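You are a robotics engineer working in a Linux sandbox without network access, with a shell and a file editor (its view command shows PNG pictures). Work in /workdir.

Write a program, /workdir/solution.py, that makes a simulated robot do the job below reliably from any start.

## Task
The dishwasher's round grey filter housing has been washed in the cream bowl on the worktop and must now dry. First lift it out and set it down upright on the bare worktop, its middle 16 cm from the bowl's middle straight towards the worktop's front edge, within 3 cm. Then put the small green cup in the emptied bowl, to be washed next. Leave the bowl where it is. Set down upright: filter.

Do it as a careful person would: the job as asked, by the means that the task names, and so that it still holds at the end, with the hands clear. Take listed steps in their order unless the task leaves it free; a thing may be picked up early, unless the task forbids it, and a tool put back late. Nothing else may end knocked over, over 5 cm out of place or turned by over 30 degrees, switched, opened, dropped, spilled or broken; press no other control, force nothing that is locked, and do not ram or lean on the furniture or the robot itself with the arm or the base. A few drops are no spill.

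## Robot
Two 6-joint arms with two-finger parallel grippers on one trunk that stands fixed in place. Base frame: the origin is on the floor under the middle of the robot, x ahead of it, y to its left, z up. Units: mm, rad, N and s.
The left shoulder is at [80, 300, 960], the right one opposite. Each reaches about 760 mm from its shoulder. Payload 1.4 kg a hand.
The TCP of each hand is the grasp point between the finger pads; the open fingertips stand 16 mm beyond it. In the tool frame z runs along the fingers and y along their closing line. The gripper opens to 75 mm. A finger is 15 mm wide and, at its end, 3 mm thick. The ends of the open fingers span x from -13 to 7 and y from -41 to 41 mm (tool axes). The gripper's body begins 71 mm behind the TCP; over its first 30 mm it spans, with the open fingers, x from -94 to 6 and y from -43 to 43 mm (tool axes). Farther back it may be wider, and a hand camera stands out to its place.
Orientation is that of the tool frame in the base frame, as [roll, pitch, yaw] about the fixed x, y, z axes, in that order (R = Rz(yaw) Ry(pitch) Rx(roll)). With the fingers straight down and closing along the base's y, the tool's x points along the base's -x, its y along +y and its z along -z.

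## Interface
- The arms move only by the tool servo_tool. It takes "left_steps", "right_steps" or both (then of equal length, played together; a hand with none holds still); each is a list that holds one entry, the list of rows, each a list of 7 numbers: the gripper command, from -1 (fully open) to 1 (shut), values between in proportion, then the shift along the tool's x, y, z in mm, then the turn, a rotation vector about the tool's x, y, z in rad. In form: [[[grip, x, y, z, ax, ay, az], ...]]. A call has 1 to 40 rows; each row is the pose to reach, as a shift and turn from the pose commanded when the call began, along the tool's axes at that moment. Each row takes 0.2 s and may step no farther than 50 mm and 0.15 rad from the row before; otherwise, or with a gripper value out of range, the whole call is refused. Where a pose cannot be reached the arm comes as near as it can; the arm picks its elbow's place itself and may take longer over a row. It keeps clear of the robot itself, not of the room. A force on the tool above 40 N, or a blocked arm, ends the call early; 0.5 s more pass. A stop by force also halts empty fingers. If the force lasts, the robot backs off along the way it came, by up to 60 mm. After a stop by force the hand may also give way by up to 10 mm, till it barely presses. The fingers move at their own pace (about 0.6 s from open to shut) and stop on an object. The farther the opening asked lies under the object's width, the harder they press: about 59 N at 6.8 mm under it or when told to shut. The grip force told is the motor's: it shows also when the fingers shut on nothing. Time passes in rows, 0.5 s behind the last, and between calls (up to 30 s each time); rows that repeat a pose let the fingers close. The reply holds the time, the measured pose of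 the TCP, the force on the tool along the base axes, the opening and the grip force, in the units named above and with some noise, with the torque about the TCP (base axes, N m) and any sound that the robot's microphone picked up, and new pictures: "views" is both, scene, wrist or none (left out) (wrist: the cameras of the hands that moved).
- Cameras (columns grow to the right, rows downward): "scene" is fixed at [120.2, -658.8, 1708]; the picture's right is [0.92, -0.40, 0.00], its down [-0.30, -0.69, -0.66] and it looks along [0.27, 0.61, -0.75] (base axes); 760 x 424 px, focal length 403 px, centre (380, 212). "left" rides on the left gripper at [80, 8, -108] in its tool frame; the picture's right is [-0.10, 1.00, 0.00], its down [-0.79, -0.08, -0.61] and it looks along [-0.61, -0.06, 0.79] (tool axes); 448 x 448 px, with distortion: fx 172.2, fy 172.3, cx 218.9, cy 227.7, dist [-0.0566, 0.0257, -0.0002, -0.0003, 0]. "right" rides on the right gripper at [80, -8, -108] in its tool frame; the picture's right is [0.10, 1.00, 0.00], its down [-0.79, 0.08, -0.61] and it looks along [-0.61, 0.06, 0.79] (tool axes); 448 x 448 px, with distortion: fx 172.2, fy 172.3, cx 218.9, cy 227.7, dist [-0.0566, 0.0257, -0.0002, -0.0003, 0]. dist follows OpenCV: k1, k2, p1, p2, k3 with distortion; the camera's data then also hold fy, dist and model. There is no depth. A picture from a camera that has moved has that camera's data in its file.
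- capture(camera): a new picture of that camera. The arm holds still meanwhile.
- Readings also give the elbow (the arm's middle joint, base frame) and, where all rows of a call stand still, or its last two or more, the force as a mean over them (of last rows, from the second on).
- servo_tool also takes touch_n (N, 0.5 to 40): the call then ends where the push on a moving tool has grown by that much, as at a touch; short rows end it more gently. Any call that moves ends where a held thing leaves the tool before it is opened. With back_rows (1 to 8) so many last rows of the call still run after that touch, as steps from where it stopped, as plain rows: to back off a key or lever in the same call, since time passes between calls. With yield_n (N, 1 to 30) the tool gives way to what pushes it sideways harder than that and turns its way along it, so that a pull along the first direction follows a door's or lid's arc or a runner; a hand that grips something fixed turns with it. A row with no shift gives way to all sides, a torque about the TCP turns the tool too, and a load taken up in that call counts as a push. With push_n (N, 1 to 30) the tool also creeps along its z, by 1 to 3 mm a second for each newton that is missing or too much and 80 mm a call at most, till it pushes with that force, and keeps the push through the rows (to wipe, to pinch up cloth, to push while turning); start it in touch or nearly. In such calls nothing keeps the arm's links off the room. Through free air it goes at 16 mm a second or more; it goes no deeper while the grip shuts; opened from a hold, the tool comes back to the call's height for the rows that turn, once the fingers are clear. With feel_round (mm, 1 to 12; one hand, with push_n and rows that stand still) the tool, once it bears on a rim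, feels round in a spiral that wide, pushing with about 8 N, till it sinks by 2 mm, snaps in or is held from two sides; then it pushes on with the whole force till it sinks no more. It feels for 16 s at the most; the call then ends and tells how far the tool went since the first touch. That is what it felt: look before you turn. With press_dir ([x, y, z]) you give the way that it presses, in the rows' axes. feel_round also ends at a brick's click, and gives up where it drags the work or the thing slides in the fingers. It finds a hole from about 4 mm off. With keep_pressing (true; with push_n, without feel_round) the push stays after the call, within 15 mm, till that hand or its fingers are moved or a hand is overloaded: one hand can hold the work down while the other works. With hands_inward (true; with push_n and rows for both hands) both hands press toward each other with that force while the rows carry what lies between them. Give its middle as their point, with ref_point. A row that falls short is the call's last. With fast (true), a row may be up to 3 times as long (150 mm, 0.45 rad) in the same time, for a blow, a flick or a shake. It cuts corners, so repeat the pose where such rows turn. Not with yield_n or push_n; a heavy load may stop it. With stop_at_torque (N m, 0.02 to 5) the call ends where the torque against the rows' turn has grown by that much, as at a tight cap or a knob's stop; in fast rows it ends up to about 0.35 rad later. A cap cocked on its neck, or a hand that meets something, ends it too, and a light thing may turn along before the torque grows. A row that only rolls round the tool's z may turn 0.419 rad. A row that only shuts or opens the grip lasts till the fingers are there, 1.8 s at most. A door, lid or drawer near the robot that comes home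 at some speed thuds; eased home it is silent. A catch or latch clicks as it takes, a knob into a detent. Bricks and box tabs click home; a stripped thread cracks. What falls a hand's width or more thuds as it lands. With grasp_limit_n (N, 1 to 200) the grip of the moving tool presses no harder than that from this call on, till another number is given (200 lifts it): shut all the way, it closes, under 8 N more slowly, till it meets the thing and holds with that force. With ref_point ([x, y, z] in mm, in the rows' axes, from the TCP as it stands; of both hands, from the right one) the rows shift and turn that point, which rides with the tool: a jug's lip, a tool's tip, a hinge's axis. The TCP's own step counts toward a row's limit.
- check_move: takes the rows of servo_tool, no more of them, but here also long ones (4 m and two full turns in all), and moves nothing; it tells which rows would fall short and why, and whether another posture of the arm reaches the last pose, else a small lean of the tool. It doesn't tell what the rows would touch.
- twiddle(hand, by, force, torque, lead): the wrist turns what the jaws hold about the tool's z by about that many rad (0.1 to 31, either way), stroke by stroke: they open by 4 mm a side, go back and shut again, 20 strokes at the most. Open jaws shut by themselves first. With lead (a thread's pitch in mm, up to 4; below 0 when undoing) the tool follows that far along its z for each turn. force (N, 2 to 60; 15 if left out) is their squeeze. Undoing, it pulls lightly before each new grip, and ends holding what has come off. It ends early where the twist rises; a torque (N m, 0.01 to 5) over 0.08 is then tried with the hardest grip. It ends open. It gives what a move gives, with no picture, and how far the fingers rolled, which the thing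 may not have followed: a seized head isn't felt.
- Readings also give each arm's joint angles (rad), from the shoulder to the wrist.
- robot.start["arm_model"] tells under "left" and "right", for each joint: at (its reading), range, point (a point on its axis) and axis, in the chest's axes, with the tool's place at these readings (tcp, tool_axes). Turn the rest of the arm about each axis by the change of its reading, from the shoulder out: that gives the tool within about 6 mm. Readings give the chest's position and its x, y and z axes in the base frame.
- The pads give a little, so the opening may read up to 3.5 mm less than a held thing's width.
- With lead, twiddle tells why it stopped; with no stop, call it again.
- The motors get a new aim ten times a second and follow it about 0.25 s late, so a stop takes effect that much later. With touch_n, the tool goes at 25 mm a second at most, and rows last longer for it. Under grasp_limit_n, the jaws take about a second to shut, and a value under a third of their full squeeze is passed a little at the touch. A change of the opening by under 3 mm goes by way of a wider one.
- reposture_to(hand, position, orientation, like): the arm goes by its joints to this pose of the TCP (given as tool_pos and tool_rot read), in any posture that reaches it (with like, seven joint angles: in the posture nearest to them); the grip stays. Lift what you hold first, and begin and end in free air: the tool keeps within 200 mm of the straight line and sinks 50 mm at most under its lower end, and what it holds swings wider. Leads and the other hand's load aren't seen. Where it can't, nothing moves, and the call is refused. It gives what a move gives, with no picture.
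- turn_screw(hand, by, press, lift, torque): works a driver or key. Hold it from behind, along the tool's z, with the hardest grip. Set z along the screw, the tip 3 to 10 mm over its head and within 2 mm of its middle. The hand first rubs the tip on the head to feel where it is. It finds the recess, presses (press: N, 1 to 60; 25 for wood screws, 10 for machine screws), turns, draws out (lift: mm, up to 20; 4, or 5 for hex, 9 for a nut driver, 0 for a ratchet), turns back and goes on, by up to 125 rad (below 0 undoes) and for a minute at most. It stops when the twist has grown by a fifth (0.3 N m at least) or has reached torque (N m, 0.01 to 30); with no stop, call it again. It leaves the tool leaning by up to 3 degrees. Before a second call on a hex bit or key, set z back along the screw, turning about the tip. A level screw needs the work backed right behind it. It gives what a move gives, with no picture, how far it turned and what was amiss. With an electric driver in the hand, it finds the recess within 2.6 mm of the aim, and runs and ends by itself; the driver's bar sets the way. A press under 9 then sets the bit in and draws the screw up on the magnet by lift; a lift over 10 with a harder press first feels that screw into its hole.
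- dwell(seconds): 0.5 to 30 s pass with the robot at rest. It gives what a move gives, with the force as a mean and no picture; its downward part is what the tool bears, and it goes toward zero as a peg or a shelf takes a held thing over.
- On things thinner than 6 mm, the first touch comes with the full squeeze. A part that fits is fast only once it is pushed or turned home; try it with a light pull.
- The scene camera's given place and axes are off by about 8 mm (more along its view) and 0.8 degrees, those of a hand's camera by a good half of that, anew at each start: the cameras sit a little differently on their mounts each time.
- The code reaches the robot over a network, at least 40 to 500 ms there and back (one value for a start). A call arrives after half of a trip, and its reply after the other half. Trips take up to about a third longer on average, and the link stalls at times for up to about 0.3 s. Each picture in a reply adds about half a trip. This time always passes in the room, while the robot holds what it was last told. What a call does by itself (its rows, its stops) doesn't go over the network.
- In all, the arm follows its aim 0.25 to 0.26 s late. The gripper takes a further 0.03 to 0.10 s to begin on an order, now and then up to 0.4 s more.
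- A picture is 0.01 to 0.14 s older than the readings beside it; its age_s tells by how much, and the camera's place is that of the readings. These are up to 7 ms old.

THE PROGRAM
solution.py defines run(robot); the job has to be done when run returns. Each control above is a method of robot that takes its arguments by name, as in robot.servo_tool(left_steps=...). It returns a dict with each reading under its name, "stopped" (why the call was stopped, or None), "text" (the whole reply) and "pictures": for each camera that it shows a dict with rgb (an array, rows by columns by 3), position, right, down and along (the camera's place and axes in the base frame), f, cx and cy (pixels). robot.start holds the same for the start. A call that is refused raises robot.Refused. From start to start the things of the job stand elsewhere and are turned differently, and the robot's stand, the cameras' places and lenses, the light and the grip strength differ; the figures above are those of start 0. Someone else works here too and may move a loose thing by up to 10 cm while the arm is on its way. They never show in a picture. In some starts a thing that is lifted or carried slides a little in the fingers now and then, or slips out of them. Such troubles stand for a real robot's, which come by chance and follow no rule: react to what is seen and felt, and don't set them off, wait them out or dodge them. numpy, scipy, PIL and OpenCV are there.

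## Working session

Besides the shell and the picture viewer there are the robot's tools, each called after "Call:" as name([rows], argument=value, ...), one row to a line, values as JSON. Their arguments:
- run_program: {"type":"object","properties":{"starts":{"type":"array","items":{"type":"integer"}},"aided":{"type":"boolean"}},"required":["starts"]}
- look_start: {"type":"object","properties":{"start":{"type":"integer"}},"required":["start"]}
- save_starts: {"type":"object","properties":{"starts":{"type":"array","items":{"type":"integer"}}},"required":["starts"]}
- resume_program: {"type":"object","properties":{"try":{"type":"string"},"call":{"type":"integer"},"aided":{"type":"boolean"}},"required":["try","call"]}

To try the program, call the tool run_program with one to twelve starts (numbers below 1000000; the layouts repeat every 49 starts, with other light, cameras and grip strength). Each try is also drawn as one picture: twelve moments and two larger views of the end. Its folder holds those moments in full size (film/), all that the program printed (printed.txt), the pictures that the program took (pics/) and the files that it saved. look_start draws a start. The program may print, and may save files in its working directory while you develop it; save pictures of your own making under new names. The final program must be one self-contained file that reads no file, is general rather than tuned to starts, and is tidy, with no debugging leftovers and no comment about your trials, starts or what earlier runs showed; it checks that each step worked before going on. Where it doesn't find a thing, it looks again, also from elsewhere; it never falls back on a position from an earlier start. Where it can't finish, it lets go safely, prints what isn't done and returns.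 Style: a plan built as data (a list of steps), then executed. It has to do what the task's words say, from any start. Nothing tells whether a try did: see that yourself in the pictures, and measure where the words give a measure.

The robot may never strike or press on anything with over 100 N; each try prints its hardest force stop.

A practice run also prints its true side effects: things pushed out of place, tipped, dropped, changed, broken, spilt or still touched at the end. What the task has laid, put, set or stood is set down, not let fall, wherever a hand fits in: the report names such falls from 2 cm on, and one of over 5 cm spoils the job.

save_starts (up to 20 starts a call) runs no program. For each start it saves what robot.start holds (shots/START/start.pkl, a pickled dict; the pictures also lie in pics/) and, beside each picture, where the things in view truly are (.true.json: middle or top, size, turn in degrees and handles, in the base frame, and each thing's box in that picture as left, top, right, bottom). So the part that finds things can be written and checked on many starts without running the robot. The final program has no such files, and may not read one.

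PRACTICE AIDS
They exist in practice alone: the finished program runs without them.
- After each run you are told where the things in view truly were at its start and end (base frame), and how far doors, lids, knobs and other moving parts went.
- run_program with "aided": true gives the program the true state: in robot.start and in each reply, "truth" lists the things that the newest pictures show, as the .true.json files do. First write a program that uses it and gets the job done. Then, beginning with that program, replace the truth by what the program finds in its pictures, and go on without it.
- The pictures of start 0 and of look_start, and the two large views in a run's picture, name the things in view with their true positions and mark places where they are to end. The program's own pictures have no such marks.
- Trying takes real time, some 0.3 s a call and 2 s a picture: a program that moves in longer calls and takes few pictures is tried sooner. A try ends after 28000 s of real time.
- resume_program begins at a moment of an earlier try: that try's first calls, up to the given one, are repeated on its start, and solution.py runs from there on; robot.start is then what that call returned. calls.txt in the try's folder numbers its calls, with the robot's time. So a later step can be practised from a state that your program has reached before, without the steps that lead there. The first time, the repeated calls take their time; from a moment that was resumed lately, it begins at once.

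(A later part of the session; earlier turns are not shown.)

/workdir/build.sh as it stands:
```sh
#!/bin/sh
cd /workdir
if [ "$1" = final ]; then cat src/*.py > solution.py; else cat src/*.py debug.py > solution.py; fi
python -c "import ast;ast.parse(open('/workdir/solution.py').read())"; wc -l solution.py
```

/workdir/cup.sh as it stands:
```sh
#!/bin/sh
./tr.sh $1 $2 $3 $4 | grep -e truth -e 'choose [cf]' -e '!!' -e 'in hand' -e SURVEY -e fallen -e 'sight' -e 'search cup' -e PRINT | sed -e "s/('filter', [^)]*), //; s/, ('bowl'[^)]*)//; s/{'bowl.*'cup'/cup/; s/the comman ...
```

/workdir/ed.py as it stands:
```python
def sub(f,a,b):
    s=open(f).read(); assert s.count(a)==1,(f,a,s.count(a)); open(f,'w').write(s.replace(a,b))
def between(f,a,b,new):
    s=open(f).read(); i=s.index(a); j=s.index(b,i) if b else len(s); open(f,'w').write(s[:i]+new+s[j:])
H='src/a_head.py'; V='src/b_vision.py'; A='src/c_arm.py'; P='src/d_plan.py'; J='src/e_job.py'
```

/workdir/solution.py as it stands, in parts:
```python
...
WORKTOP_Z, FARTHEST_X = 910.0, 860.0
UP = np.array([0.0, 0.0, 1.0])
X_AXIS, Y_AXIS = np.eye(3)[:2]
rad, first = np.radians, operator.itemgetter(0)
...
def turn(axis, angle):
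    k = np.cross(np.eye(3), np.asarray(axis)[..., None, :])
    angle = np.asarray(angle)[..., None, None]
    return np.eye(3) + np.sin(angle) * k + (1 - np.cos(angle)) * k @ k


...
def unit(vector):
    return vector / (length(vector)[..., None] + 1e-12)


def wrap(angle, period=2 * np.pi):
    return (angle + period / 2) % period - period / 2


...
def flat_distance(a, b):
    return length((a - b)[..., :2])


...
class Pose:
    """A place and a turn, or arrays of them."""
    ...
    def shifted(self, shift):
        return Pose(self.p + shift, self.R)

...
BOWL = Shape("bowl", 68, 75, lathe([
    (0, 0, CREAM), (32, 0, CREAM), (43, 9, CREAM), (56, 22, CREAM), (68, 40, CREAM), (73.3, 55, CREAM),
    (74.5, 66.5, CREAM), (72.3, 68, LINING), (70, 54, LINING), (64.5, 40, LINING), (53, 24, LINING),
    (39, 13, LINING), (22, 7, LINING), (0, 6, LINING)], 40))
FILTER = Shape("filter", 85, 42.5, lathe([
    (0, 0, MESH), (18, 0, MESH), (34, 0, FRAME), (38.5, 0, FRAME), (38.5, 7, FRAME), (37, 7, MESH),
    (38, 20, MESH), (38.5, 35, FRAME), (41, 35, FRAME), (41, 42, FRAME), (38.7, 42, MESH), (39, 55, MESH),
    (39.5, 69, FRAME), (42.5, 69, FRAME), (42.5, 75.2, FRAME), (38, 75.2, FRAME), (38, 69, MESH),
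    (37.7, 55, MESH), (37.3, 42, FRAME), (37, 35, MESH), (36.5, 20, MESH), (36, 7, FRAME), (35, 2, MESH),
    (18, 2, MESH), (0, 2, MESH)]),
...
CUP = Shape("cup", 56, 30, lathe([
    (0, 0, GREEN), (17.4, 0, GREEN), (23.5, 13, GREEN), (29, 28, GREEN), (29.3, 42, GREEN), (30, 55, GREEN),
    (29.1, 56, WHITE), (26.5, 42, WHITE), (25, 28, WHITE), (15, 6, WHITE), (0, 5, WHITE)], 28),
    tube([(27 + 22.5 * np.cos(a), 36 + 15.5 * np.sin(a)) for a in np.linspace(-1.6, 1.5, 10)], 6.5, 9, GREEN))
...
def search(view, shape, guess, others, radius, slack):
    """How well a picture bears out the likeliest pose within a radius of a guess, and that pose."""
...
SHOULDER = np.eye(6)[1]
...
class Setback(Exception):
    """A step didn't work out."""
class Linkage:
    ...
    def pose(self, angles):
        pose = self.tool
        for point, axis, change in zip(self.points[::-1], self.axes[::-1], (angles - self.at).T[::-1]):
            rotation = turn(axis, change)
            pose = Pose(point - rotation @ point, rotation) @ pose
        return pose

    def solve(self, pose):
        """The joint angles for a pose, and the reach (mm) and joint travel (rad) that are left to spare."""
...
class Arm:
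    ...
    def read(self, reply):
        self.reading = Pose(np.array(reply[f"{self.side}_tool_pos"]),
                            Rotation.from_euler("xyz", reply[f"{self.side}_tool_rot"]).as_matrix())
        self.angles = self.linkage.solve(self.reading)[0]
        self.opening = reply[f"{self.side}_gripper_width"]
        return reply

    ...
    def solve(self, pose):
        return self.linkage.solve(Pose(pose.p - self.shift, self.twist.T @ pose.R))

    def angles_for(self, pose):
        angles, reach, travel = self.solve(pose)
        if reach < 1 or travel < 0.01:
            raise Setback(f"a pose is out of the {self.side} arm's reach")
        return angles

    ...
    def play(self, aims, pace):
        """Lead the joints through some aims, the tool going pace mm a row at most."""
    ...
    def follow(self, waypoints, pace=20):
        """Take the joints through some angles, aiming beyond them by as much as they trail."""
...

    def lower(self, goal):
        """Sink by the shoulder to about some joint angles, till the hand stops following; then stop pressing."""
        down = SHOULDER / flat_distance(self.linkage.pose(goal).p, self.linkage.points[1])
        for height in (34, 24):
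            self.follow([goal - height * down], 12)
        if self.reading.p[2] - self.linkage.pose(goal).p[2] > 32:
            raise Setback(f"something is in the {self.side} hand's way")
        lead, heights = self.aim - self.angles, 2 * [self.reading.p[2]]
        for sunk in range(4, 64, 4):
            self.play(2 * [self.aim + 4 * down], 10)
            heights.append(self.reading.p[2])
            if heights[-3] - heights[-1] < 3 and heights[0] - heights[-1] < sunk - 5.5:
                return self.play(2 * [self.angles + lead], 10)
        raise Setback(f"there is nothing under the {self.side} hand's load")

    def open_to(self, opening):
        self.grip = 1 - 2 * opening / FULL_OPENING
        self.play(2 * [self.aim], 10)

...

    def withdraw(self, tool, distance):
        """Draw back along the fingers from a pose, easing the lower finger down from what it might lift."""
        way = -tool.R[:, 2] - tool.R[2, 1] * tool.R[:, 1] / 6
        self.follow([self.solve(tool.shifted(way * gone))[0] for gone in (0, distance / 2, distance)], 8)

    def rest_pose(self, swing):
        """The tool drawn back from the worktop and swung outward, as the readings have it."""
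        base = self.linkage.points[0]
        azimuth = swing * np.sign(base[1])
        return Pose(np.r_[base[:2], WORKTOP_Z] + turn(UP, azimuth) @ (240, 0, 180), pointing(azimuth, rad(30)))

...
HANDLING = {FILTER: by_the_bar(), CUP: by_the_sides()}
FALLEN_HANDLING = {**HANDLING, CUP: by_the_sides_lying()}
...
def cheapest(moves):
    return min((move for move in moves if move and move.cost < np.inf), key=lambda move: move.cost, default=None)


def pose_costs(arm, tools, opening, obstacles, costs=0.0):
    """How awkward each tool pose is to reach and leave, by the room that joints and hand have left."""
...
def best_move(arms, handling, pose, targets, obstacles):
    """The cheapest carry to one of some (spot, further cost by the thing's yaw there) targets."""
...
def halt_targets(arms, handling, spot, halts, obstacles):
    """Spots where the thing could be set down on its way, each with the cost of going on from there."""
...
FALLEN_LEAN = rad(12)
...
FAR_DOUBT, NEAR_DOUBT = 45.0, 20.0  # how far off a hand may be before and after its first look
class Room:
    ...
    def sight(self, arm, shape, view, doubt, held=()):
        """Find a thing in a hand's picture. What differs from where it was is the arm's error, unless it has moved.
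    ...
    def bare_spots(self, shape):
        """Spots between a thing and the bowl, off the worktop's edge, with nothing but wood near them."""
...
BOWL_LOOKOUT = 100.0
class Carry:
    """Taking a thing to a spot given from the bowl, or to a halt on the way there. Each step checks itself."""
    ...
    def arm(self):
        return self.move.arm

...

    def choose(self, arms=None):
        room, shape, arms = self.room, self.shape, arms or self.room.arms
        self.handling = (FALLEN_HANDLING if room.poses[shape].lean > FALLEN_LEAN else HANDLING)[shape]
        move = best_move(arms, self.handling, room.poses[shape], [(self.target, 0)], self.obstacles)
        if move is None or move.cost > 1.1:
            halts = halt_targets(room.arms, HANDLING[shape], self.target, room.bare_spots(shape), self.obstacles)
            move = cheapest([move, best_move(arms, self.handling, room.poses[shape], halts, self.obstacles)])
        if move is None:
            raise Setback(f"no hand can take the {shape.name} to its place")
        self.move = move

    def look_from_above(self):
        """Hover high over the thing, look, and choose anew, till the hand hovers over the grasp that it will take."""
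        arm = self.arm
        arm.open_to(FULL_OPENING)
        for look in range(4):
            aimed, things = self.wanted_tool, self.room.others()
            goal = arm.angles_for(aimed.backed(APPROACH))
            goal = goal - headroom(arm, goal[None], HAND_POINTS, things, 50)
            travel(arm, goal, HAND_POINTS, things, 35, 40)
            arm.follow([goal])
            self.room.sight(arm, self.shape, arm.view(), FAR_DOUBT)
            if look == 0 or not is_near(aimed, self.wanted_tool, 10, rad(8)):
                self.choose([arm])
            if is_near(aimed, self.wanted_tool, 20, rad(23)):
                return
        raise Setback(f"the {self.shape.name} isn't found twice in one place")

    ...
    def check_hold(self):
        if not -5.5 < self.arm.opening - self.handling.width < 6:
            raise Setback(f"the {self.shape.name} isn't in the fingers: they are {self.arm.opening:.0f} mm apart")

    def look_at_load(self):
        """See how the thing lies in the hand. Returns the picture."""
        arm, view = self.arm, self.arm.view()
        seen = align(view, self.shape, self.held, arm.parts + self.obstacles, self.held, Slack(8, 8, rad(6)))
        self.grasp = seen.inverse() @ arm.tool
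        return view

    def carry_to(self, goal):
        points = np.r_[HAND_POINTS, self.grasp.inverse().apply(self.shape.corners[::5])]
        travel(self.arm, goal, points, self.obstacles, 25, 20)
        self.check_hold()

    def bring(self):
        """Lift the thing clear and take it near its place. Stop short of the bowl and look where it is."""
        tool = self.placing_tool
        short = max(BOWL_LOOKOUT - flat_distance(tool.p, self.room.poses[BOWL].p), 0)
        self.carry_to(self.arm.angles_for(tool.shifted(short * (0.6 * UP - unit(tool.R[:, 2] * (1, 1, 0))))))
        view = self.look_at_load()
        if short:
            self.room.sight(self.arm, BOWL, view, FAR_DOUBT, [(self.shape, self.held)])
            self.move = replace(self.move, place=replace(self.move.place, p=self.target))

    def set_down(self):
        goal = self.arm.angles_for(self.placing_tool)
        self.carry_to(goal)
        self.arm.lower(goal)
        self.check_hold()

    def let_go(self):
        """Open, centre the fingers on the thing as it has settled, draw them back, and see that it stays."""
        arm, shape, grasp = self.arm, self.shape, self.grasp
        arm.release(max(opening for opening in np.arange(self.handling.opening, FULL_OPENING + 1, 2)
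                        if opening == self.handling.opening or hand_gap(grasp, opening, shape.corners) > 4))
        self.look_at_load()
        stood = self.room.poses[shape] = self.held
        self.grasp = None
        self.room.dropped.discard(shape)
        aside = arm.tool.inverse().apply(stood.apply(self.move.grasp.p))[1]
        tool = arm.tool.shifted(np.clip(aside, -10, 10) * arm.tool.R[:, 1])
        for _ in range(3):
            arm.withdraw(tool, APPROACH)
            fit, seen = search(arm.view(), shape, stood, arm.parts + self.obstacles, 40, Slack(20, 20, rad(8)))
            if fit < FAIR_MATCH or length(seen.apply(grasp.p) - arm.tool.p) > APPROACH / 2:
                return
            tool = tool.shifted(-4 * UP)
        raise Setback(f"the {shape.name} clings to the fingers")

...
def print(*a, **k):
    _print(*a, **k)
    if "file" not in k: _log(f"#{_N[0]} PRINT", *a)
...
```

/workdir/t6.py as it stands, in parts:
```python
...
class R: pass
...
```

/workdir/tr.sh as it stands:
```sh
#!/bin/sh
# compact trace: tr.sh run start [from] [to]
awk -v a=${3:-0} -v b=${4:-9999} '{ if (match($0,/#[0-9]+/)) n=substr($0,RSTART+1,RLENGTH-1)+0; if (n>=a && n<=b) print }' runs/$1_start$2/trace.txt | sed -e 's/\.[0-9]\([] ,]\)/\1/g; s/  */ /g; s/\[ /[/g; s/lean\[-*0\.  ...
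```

```bash
cd /workdir && cat > tip.py <<'E'


# ======================================================================== practice: lay the thing on its side once
_TIPPED = []
_bring = Carry.bring
def _tip(c):
    if c.shape is not TIP or _TIPPED:
        return _bring(c)
    _TIPPED.append(1)
    rng = np.random.default_rng(int(c.room.poses[CUP].p[0] * 100)); n = 6000
    az, spin = rng.uniform(-np.pi, np.pi, (2, n)); here = c.room.poses[c.shape].p
    lean = rad(60) if TIP is CUP else rad(rng.uniform(25, 80))
    Rm = turn(UP, az) @ turn(Y_AXIS, lean) @ turn(UP, spin)
    mid = here + rng.uniform(0, 0.4) * (c.target - here) + UP * 52 if TIP is CUP else here + rng.uniform(0, 0.6) * (c.target - here) + UP * 105
    tools = Pose(mid - Rm @ c.shape.middle, Rm) @ c.grasp
    ok = np.flatnonzero(pose_costs(c.arm, tools, c.handling.opening, c.obstacles) < 1.5)
    k = ok[np.argmin(np.abs(wrap(az[ok] - rng.uniform(-np.pi, np.pi))))]
    goal = c.arm.angles_for(tools[k]); c.carry_to(goal); c.arm.follow([goal]); c.arm.open_to(75)
    raise Setback("practice tip")
Carry.bring = _tip
E
./build.sh; (echo "TIP = CUP"; cat tip.py) >> solution.py
cat > res.py <<'E'
import sys,re,glob,ast,numpy as np
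for d in sorted(glob.glob(f'runs/{sys.argv[1]}_start*'),key=lambda d:int(d.split('start')[1])):
    L=open(d+'/trace.txt').read().split('\n'); T={}; T0={}
    for l in L:
        if ' truth [' in l:
            for t in ast.literal_eval(l.split('truth',1)[1].strip()): T[t[0]]=t[1:]; T0.setdefault(t[0],t[1:])
    b=np.array(T['bowl'][0]); ch=[re.search(r'choose (\w+) (\w).* cost ([\d.]+)',a).groups() for a,b_ in zip(L,L[1:]) if '  choose' in a and 'STEP close_in' in b_]
    print(d[5:],'filter',(np.array(T['filter'][0])-b+(160,0,-10)).astype(int),T['filter'][2],'cup',(np.array(T['cup'][0])-b).astype(int),T['cup'][2],'bowl',(b-T0['bowl'][0])[:2].astype(int),' '.join(c[0][0]+c[1]+c[2] for c in ch))
E
python res.py 017
```

```text
1361 solution.py
017_start9 filter [15 -7  0] 0 cup [-2 -1  2] 0 bowl [-11   5] fl0.32 cl1.72 cl1.74 cl1.76 cl1.82
017_start14 filter [ 3 -2  0] 0 cup [-135 -108  -12] 67 bowl [0 0] fl0.29 cr1.57 cl1.94 cl2.05 cr1.89 cl1.64 cl3.52 cl3.47 cl5.72
017_start15 filter [5 1 0] 0 cup [-5 -9  2] 0 bowl [0 0] fl0.08 cl0.72
017_start16 filter [ 6 -4  0] 0 cup [ -61 -387   -6] 0 bowl [0 0] fl0.09
017_start17 filter [ 4 -4  0] 0 cup [-9 -1  2] 0 bowl [0 0] fl0.07 cl0.48
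017_start18 filter [3 0 0] 0 cup [  7 -11   2] 0 bowl [0 0] fl0.08 cl0.58
017_start19 filter [ 2 -2  0] 0 cup [3 5 2] 0 bowl [-2 -1] fl0.12 cl0.42
017_start20 filter [ 7 -3  0] 0 cup [-3 -3  2] 0 bowl [0 0] fl0.19 cl0.94 cl1.03
017_start21 filter [3 0 0] 0 cup [-6 -1  2] 0 bowl [0 0] fl0.07 cr0.94 cl0.43
017_start33 filter [ 5 -5  0] 0 cup [-3 -1  2] 0 bowl [0 0] fl0.27 cr1.61 cl1.35
017_start36 filter [ 3 -5  0] 0 cup [6 5 2] 0 bowl [0 0] fl0.19 cr1.26 cl0.82
017_start39 filter [6 5 0] 0 cup [ 3 -1  2] 0 bowl [0 0] fl0.46 cl1.78
```

Call:
run_program(starts=[14,16,3,9,19,5], aided=true)

```text
start 14: the program ran to its end; ended at 190 s after 100 calls; force stops 0; side effects: none; picture: runs/018_start14/film.png
truly, at the start (base frame, mm): dishwasher filter middle [683.0, 150.0, 968.0], turned -90.0 degrees; kitchen unit worktop top [689.0, 283.0, 910.0], turned -90.0 degrees; used espresso cup middle [478.0, -234.0, 938.0], turned 47.0 degrees; used cereal bowl middle [683.0, 150.0, 944.0], turned -90.0 degrees; dishwasher power button middle [349.0, 60.0, 828.0], slid to -0.0 (shut 0.0, open 3.0); dishwasher start button middle [349.0, -270.0, 828.0], slid to -0.0 (shut 0.0, open 3.0); dishwasher program button middle [349.0, -150.0, 828.0], slid to -0.0 (shut 0.0, open 3.0)
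truly, at the end (base frame, mm): dishwasher filter middle [526.0, 146.0, 954.0], turned -90.0 degrees; used espresso cup middle [694.0, 152.0, 943.0], turned 31.0 degrees; used cereal bowl middle [684.0, 150.0, 944.0], turned -91.0 degrees; dishwasher start button middle [349.0, -270.0, 828.0], slid to -0.0 (shut 0.0, open 3.0); used mug middle [500.0, 752.0, 957.0], turned -90.0 degrees
truly, parts that move: dishwasher power button slides from 0 (shut) to 3 (open) mm: -0 at the start, -0 to -0 on the way, -0 at the end; dishwasher start button slides from 0 (shut) to 3 (open) mm: -0 at the start, -0 to -0 on the way, -0 at the end; dishwasher program button slides from 0 (shut) to 3 (open) mm: -0 at the start, -0 to -0 on the way, -0 at the end
Setback: practice tip
Done.

start 16: the program ran to its end; ended at 315 s after 183 calls; force stops 0; side effects: none; picture: runs/018_start16/film.png
truly, at the start (base frame, mm): dishwasher filter middle [620.0, 90.0, 968.0], turned -90.0 degrees; kitchen unit worktop top [689.0, 283.0, 910.0], turned -90.0 degrees; used espresso cup middle [512.0, -320.0, 938.0], turned -168.0 degrees; used cereal bowl middle [620.0, 90.0, 944.0], turned -90.0 degrees; dishwasher start button middle [349.0, -270.0, 828.0], slid to -0.0 (shut 0.0, open 3.0); dishwasher power button middle [349.0, 60.0, 828.0], slid to -0.0 (shut 0.0, open 3.0); dishwasher program button middle [349.0, -150.0, 828.0], slid to -0.0 (shut 0.0, open 3.0)
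truly, at the end (base frame, mm): dishwasher filter middle [464.0, 90.0, 954.0], turned -107.0 degrees; kitchen unit worktop top [689.0, 283.0, 910.0], turned -90.0 degrees; used espresso cup middle [623.0, 74.0, 946.0], turned -84.0 degrees; used cereal bowl middle [620.0, 90.0, 944.0], turned -90.0 degrees; dishwasher start button middle [349.0, -270.0, 828.0], slid to -0.0 (shut 0.0, open 3.0); used mug middle [500.0, 752.0, 957.0], turned -90.0 degrees
truly, parts that move: dishwasher start button slides from 0 (shut) to 3 (open) mm: -0 at the start, -0 to -0 on the way, -0 at the end; dishwasher power button slides from 0 (shut) to 3 (open) mm: -0 at the start, -0 to -0 on the way, -0 at the end; dishwasher program button slides from 0 (shut) to 3 (open) mm: -0 at the start, -0 to -0 on the way, -0 at the end
Setback: the cup has been moved
Setback: practice tip
Setback: the right arm stopped short: stopped in row 9 (right hand): the held thing left the tool; the commanded pose is now the measured one
Done.

start 3: the program ran to its end; ended at 197 s after 103 calls; force stops 0; side effects: none; picture: runs/018_start3/film.png
truly, at the start (base frame, mm): dishwasher filter middle [620.0, 159.0, 968.0], turned -90.0 degrees; kitchen unit worktop top [689.0, 233.0, 910.0], turned -90.0 degrees; used espresso cup middle [400.0, -200.0, 938.0], turned 156.0 degrees; used cereal bowl middle [620.0, 159.0, 944.0], turned -90.0 degrees; dishwasher start button middle [349.0, -320.0, 828.0], slid to -0.0 (shut 0.0, open 3.0); dishwasher program button middle [349.0, -200.0, 828.0], slid to -0.0 (shut 0.0, open 3.0); dishwasher power button middle [349.0, 10.0, 828.0], slid to -0.0 (shut 0.0, open 3.0)
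truly, at the end (base frame, mm): dishwasher filter middle [468.0, 157.0, 954.0], turned -91.0 degrees; kitchen unit worktop top [689.0, 233.0, 910.0], turned -90.0 degrees; used espresso cup middle [619.0, 166.0, 942.0], turned 68.0 degrees; used cereal bowl middle [620.0, 159.0, 944.0], turned -90.0 degrees; dishwasher start button middle [349.0, -320.0, 828.0], slid to -0.0 (shut 0.0, open 3.0); dishwasher program button middle [349.0, -200.0, 828.0], slid to -0.0 (shut 0.0, open 3.0)
truly, parts that move: dishwasher start button slides from 0 (shut) to 3 (open) mm: -0 at the start, -0 to -0 on the way, -0 at the end; dishwasher program button slides from 0 (shut) to 3 (open) mm: -0 at the start, -0 to -0 on the way, -0 at the end; dishwasher power button slides from 0 (shut) to 3 (open) mm: -0 at the start, -0 to -0 on the way, -0 at the end; dishwasher door turns from 0 (shut) to 90 (open) degrees: 0 at the start, 0 to 0 on the way, 0 at the end
Setback: practice tip
Done.

start 9: the program ran to its end; ended at 776 s after 446 calls; force stops 0; side effects: none; picture: runs/018_start9/film.png
truly, at the start (base frame, mm): dishwasher filter middle [699.0, 250.0, 968.0], turned -90.0 degrees; kitchen unit worktop top [689.0, 383.0, 910.0], turned -90.0 degrees; used espresso cup middle [491.0, -46.0, 938.0], turned 170.0 degrees; used cereal bowl middle [699.0, 250.0, 944.0], turned -90.0 degrees; dishwasher power button middle [349.0, 160.0, 828.0], slid to -0.0 (shut 0.0, open 3.0); dishwasher start button middle [349.0, -170.0, 828.0], slid to -0.0 (shut 0.0, open 3.0); dishwasher program button middle [349.0, -50.0, 828.0], slid to -0.0 (shut 0.0, open 3.0)
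truly, at the end (base frame, mm): dishwasher filter middle [545.0, 247.0, 954.0], turned -88.0 degrees; used espresso cup middle [554.0, 102.0, 932.0], turned 100.0 degrees; used cereal bowl middle [699.0, 250.0, 944.0], turned -90.0 degrees
truly, parts that move: dishwasher power button slides from 0 (shut) to 3 (open) mm: -0 at the start, -0 to -0 on the way, -0 at the end; dishwasher start button slides from 0 (shut) to 3 (open) mm: -0 at the start, -0 to -0 on the way, -0 at the end; dishwasher program button slides from 0 (shut) to 3 (open) mm: -0 at the start, -0 to -0 on the way, -0 at the end
Setback: practice tip
Setback: the left arm stopped short: stopped in row 8 (left hand): the held thing left the tool; the commanded pose is now the measured one
Not done: put the cup in the bowl

start 19: the program ran to its end; ended at 251 s after 138 calls; force stops 0; side effects: none; picture: runs/018_start19/film.png
truly, at the start (base frame, mm): dishwasher filter middle [620.0, 38.0, 968.0], turned -90.0 degrees; used espresso cup middle [439.0, -165.0, 938.0], turned 9.0 degrees; used cereal bowl middle [620.0, 38.0, 944.0], turned -90.0 degrees; dishwasher start button middle [349.0, -470.0, 828.0], slid to -0.0 (shut 0.0, open 3.0); dishwasher program button middle [349.0, -350.0, 828.0], slid to -0.0 (shut 0.0, open 3.0); used mug middle [500.0, 552.0, 957.0], turned -90.0 degrees; dishwasher power button middle [349.0, -140.0, 828.0], slid to -0.0 (shut 0.0, open 3.0); cutlery drawer middle [601.0, 354.0, 751.0], slid to 0.0 (shut 0.0, open 420.0); used teaspoon middle [665.0, -410.0, 917.0], turned -82.0 degrees
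truly, at the end (base frame, mm): dishwasher filter middle [462.0, 33.0, 954.0], turned -96.0 degrees; kitchen unit worktop top [689.0, 83.0, 910.0], turned -90.0 degrees; used espresso cup middle [617.0, 29.0, 943.0], turned -124.0 degrees; used cereal bowl middle [620.0, 38.0, 944.0], turned -90.0 degrees; dishwasher start button middle [349.0, -470.0, 828.0], slid to -0.0 (shut 0.0, open 3.0); dishwasher program button middle [349.0, -350.0, 828.0], slid to -0.0 (shut 0.0, open 3.0); used mug middle [500.0, 552.0, 957.0], turned -90.0 degrees; used mug middle [500.0, 722.0, 957.0], turned -90.0 degrees
truly, parts that move: dishwasher start button slides from 0 (shut) to 3 (open) mm: -0 at the start, -0 to -0 on the way, -0 at the end; dishwasher program button slides from 0 (shut) to 3 (open) mm: -0 at the start, -0 to -0 on the way, -0 at the end; dishwasher power button slides from 0 (shut) to 3 (open) mm: -0 at the start, -0 to -0 on the way, -0 at the end; cutlery drawer slides from 0 (shut) to 420 (open) mm: 0 at the start, 0 to 0 on the way, 0 at the end
Setback: practice tip
Done.

start 5: the program ran to its end; ended at 223 s after 126 calls; force stops 0; side effects: none; picture: runs/018_start5/film.png
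truly, at the start (base frame, mm): dishwasher filter middle [611.0, 50.0, 968.0], turned -90.0 degrees; kitchen unit worktop top [739.0, 183.0, 910.0], turned -90.0 degrees; used espresso cup middle [462.0, -121.0, 938.0], turned -156.0 degrees; used cereal bowl middle [611.0, 50.0, 944.0], turned -90.0 degrees; dishwasher program button middle [399.0, -250.0, 828.0], slid to -0.0 (shut 0.0, open 3.0); dishwasher power button middle [399.0, -40.0, 828.0], slid to -0.0 (shut 0.0, open 3.0); cutlery drawer middle [651.0, 454.0, 751.0], slid to 0.0 (shut 0.0, open 420.0); used teaspoon middle [715.0, -310.0, 917.0], turned -82.0 degrees; dishwasher door middle [428.0, -150.0, 498.0], turned to 0.0 degrees (shut 0.0, open 90.0); used mug middle [550.0, 652.0, 957.0], turned -90.0 degrees
truly, at the end (base frame, mm): dishwasher filter middle [455.0, 50.0, 954.0], turned -99.0 degrees; kitchen unit worktop top [739.0, 183.0, 910.0], turned -90.0 degrees; used espresso cup middle [611.0, 49.0, 941.0], turned -133.0 degrees; used cereal bowl middle [611.0, 50.0, 944.0], turned -90.0 degrees; dishwasher start button middle [399.0, -370.0, 828.0], slid to -0.0 (shut 0.0, open 3.0); dishwasher program button middle [399.0, -250.0, 828.0], slid to -0.0 (shut 0.0, open 3.0); used mug middle [550.0, 652.0, 957.0], turned -90.0 degrees
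truly, parts that move: dishwasher program button slides from 0 (shut) to 3 (open) mm: -0 at the start, -0 to -0 on the way, -0 at the end; dishwasher power button slides from 0 (shut) to 3 (open) mm: -0 at the start, -0 to -0 on the way, -0 at the end; cutlery drawer slides from 0 (shut) to 420 (open) mm: 0 at the start, 0 to 0 on the way, 0 at the end; dishwasher door turns from 0 (shut) to 90 (open) degrees: 0 at the start, 0 to 0 on the way, 0 at the end; dishwasher start button slides from 0 (shut) to 3 (open) mm: -0 at the start, -0 to -0 on the way, -0 at the end
Setback: the cup has been moved
Setback: practice tip
Done.
```

```bash
cd /workdir && python res.py 018; ./cup.sh 018 9 | grep -e choose -e SURVEY | sed -n 5,16p; echo; ./tr.sh 017 9 120 148 | grep -v -e search -e mount| cut -c1-170 | sed 's/sag \[[^]]*\]//'
```

```text
018_start3 filter [ 8 -2  0] 0 cup [-1  7 -2] 67 bowl [0 0] fl0.07 cl0.38 cl1.03
018_start5 filter [4 0 0] 0 cup [ 0 -1 -3] 68 bowl [0 0] fl0.10 cl0.43 cr0.94 cl2.00
018_start9 filter [ 6 -3  0] 0 cup [-145 -148  -12] 67 bowl [0 0] fl0.32 cl1.65 cl4.15 cl3.99 cl4.03 cl3.99 cl4.02 cl4.07 cl4.02 cl4.33 cl4.14
018_start14 filter [ 2 -4  0] 0 cup [10  2 -1] 67 bowl [1 0] fl0.28 cr1.50 cl3.32
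018_start16 filter [4 0 0] 0 cup [  3 -16   2] 0 bowl [0 0] fl0.09 cr1.03 cr0.97 cr0.97 cl0.44
018_start19 filter [ 2 -5  0] 0 cup [-3 -9 -1] 67 bowl [0 0] fl0.12 cl0.41 cr2.84 cl1.93
 choose cup left cost 1.35 az-38 t55 r103 -> az-30 t55 r8 place [713 239 917. ]  yaw180
 choose cup left cost 1.65 az-38 t55 r98 -> az-30 t55 r-1 place [713 239 917. ]  yaw180
#70 SURVEY cup: '[505 -60. 925] lean[0 -64] yaw-73'}
 choose cup left cost 4.17 az-9 t49 r84 -> az-50 t17 r-23 place [530 -100. 910. ]  yaw50
 choose cup left cost 4.15 az-4 t52 r90 -> az-50 t15 r-25 place [530 -101 910. ]  yaw-110
#110 SURVEY cup: '[552. -119. 926] lean[-49 -45] yaw71'}
 choose cup left cost 3.98 az-48 t52 r61 -> az-10 t15 r28 place [577. 81. 910.]  yaw-50
 choose cup left cost 3.99 az-45 t52 r59 -> az-10 t15 r24 place [577 81 910. ]  yaw-70
#150 SURVEY cup: '[604. 82 926. ] lean[-4 -64] yaw-75'}
 choose cup left cost 4.09 az-1 t50 r95 -> az-10 t15 r-18 place [618 42 910. ]  yaw130
 choose cup left cost 4.03 az-4 t53 r115 -> az-40 t15 r-21 place [618 43 910. ]  yaw-100
#187 SURVEY cup: '[638. 30 925] lean[-40 -51] yaw77'}

 #120 l t212 at [570 -51. 972] cmd-read [-0 -1 -8]  w74 F[1, -0, 1]
 reach err [-0 0 0] [-0 -0 -0. ]
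 #121 truth [('filter', [543, 248, 954], -88, 0), ('cup', [568, -55, 938], 173, 0), ('bowl', [699, 250, 944], -90, 0)]
 #121 sight cup moved False shift [4 -14 5] twist [-2 -2. 0. ] [590 -66 910. ]  yaw174
 #122 l t216 at [579 -55 964. ] cmd-read [-0 -1 -5]  w74 F[-1, 1, 0]
 reach err [1. 2. -1.] [0. -0. 0]
 #123 l t218 at [591 -66 953] cmd-read [-1 -0 -5. ]  w74 F[-5, 4, -1]
 reach err [1 -0 -1] [0 0 -0. ]
#123 STEP grip
 #124 l t219 at [592. -66 953] cmd-read [-1 -0 -5]  w59 F[-4, 3, 0]
#124 STEP bring
 #125 l t225 at [619 296 1085] cmd-read [-3 -1 14]  w59 F[4, 0, 0]
 #126 truth [('filter', [543, 248, 954], -88, 0), ('cup', [599, 312, 1071], 174, 12), ('bowl', [699, 250, 944], -90, 0)]
 #126 in hand [12 -0 9. ] planned [13 0. 9] turn [0 -1 0] [627 294 1042] lean[-2 -11] yaw176
 #126 sight bowl moved False shift [4 -9. 5] twist [-1 -3 -0. ] [713. 239. 910.]  yaw0
#126 STEP set_down
 #127 l t230 at [699 239 1074] cmd-read [3. -1 3]  w59 F[6, 1, 3]
 #128 l t233 at [709 240 990. ] cmd-read [4 -1 5]  w59 F[2, 0, 1]
 #129 l t234 at [709 240 984] cmd-read [4 -1 1]  w59 F[-3, -0, -0]
 #130 l t235 at [710 240 974] cmd-read [3 -1 7. ]  w59 F[-6, 0, -1]
 #131 l t236 at [712. 240 973] cmd-read [2 -2 4]  w59 F[1, 0, 0]
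 #132 l t237 at [711 240 968. ] cmd-read [3. -1 5]  w59 F[7, 0, 1]
 #133 l t238 at [711 239 962] cmd-read [3 -1 7]  w59 F[-1, 1, -1]
 #134 l t239 at [715 239 962] cmd-read [-0 -1 3]  w59 F[9, 0, 2]
 #135 l t240 at [715 239 962] cmd-read [-1. -1 -0]  w59 F[-1, -0, -0]
 #136 l t241 at [715 239 961] cmd-read [-1. -1. -4.]  w59 F[-2, -0, -0]
 #137 l t242 at [716 240 962. ] cmd-read [-1 -1 -8]  w59 F[1, -0, 1]
 #138 l t243 at [720 240 962] cmd-read [0 -1 0]  w59 F[5, 0, 1]
#138 STEP let_go
 #139 l t245 at [721. 241. 962] cmd-read [-0. -2 0]  w74 F[6, -0, 1]
 #140 truth [('filter', [543, 248, 954], -88, 0), ('cup', [697, 249, 946], 176, 0), ('bowl', [699, 250, 944], -90, 0)]
 #140 in hand [12 -0 9. ] planned [13 0. 9] turn [0 -1 0] [725. 238 919] lean[-2 -5] yaw175
 #141 l t249 at [695 252 976] cmd-read [-0 5 9]  w74 F[-5, -0, -3]
 #141 withdrawn w74, end err [1 -3 -30] from [720 240 962]
 #142 truth [('filter', [543, 248, 954], -88, 0), ('cup', [686, 254, 946], 177, 0), ('bowl', [688, 255, 944], -89, 0)]
 #143 l t254 at [223 425 1143] cmd-read [-1 -0 -5]  w74 F[-0, 1, 3]
 #146 truth [('filter', [543, 248, 954], -88, 0), ('cup', [686, 254, 946], 177, 0), ('bowl', [688, 255, 944], -89, 0)]
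#148 SURVEY {'bowl': '[702 245. 910. ]  yaw0', 'filter': '[556 239 910. ]  yaw-88', 'cup': '[710 241. 917. ]  yaw175'}
#148 PRINT Done.
```

```bash
cd /workdir && python - <<'E'
from ed import *
between(A,'    def withdraw(','    def rest_pose','''    def withdraw(self, tool, distance):
        """Draw back along the fingers from a pose: upward if they are level, else easing the lower one down."""
        slope = tool.R[2, 1]
        way = unit(-tool.R[:, 2] + (0.5 * UP if abs(slope) < 0.2 else -slope * tool.R[:, 1] / 6))
        self.follow([self.solve(tool.shifted(way * gone))[0] for gone in (0, distance / 2, distance)], 8)

''')
between(J,'    def choose(','    def look_from_above','''    def choose(self, arms=None):
        """Pick arm and grasp. Where the hand doesn't fit into the bowl with a lying cup, it stays a little higher."""
        room, shape, arms = self.room, self.shape, arms or self.room.arms
        self.handling = (FALLEN_HANDLING if room.poses[shape].lean > FALLEN_LEAN else HANDLING)[shape]
        upright = self.handling is HANDLING[shape]
        targets = [(self.target + UP * rise, 0.04 * rise) for rise in ([0] if upright else [0, 7, 14])]
        move = best_move(arms, self.handling, room.poses[shape], targets, self.obstacles)
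        if move is None or upright and move.cost > 1.1:
            halts = halt_targets(room.arms, HANDLING[shape], self.target, room.bare_spots(shape), self.obstacles)
            halts = halts if upright else [(spot, np.median(onward)) for spot, onward in halts]
            move = cheapest([move, best_move(arms, self.handling, room.poses[shape], halts, self.obstacles)])
        if move is None:
            raise Setback(f"no hand can take the {shape.name} to its place")
        self.move = move

''')
between(J,'    def bring(','    def let_go','''    def bring(self):
        """Lift the thing clear and take it near its place. Stop short of the bowl and look where it is."""
        tool, target = self.placing_tool, self.target
        short = max(BOWL_LOOKOUT - flat_distance(tool.p, self.room.poses[BOWL].p), 0)
        self.carry_to(self.arm.angles_for(tool.shifted(short * (0.6 * UP - unit(tool.R[:, 2] * (1, 1, 0))))))
        view = self.look_at_load()
        if short:
            self.room.sight(self.arm, BOWL, view, FAR_DOUBT, [(self.shape, self.held)])
            self.move = replace(self.move, place=self.move.place.shifted(self.target - target))

    def set_down(self):
        goal = self.arm.angles_for(self.placing_tool)
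        self.carry_to(goal)
        self.arm.lower(goal, till_touch=self.move.place.p[2] < self.target[2] + 3)
        self.check_hold()

''')
between(A,'    def lower(','    def open_to','''    def lower(self, goal, till_touch=True):
        """Sink by the shoulder to some joint angles, or on till the hand stops following; then stop pressing."""
        end = self.linkage.pose(goal).p
        down = SHOULDER / flat_distance(end, self.linkage.points[1])
        for height in (34, 24):
            self.follow([goal - height * down], 12)
        if self.reading.p[2] - end[2] > 32:
            raise Setback(f"something is in the {self.side} hand's way")
        lead, heights = self.aim - self.angles, 2 * [self.reading.p[2]]
        for sunk in range(4, 64, 4):
            self.play(2 * [self.aim + 4 * down], 10)
            heights.append(self.reading.p[2])
            touches = heights[-3] - heights[-1] < 3 and heights[0] - heights[-1] < sunk - 5.5
            if touches or not till_touch and heights[-1] < end[2] + 1:
                return self.play(2 * [self.angles + lead], 10)
        raise Setback(f"there is nothing under the {self.side} hand's load")

''')
s=open('tip.py').read()
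s=s.replace("    tools = Pose(mid","""    if TIP is FILTER:
        Rm = np.tile(c.room.poses[FILTER].R, (n, 1, 1)); mid = here + rng.uniform(0.05, 0.6) * (c.target - here); mid[2] = WORKTOP_Z + 68 + 20 + 42
    tools = Pose(mid""").replace("    raise Setback(\"practice","    if TIP is FILTER: c.arm.withdraw(c.arm.tool, 50)\n    raise Setback(\"practice")
s=s.replace("if c.shape is not TIP or _TIPPED:","global TIP\n    TIP = FILTER if c.room.poses[BOWL].p[0] < 660 else CUP\n    if c.shape is not TIP or _TIPPED:")
open('tip.py','w').write(s)
E
./build.sh; cat tip.py >> solution.py
(python t10.py 2 4 6 8 14 16  > /tmp/a.txt 2>&1 &); python t10.py 7 9 15 19 33 39 > /tmp/b.txt; sleep 5; paste /tmp/a.txt /tmp/b.txt | sed 's/\. / /g; s/\.]/]/g'
```

```text
1366 solution.py
2 [520  14] az-147 -1 l 1.86 direct pick 0.29 gap 5.7 y.z 0.2 1s	7 [520 -79] az-99 -1 l 2.55 direct pick 0.61 gap 6.1 y.z 1.0 0s
2 [570 114] az-81 1 l 2.45 direct pick 1.14 gap 5.8 y.z 0.2 1s	7 [552   9] az107 -1 l 2.95 direct pick 0.99 gap 6.1 y.z 1.0 0s
4 [587  18] az-151 -1 l 2.03 direct pick 0.36 gap 5.5 y.z 0.2 0s	9 [606  67] az100 1 l 3.00 direct pick 0.68 gap 6.1 y.z 1.0 0s
4 [ 514 -145] az134 1 l 1.60 direct pick 0.14 gap 7.5 y.z 0.0 0s	9 [616 123] az-170 1 l 2.01 direct pick 0.18 gap 7.5 y.z 0.0 0s
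6 [670 -46] az-45 -1 r 2.86 halt pick 0.90 gap 6.1 y.z 1.0 2s	15 [592 -34] az-164 -1 l 2.17 direct pick 0.38 gap 5.5 y.z 0.2 0s
6 [668  41] az126 1 NONE	15 [ 522 -117] az-15 1 l 2.21 direct pick 0.89 gap 5.8 y.z 0.2 0s
8 [ 587 -115] az104 1 l 2.58 direct pick 1.10 gap 4.9 y.z 0.3 1s	19 [ 510 -103] az-158 -1 r 1.76 direct pick 0.13 gap 7.5 y.z 0.0 1s
8 [597 -49] az-141 1 r 2.63 direct pick 0.14 gap 7.5 y.z 0.0 1s	19 [532 -92] az-68 -1 r 2.40 direct pick 0.46 gap 4.8 y.z 0.3 1s
14 [556 -82] az130 -1 l 1.67 direct pick 0.15 gap 7.5 y.z 0.0 1s	33 [570 -63] az-88 1 l 2.27 direct pick 0.83 gap 8.1 y.z 0.0 0s
14 [546 -95] az-12 1 l 2.31 direct pick 0.64 gap 4.8 y.z 0.3 0s	33 [573 -85] az-107 1 l 2.70 direct pick 0.91 gap 5.8 y.z 0.2 0s
16 [ 565 -155] az-55 -1 r 3.36 direct pick 0.95 gap 4.8 y.z 0.3 0s	39 [623 167] az-70 1 l 2.35 direct pick 0.31 gap 4.8 y.z 0.3 0s
16 [ 527 -324] az-113 1 r 1.97 direct pick 0.26 gap 7.3 y.z 0.0 0s	39 [650 256] az159 1 l 3.76 direct pick 0.81 gap 4.8 y.z 0.3 0s
```

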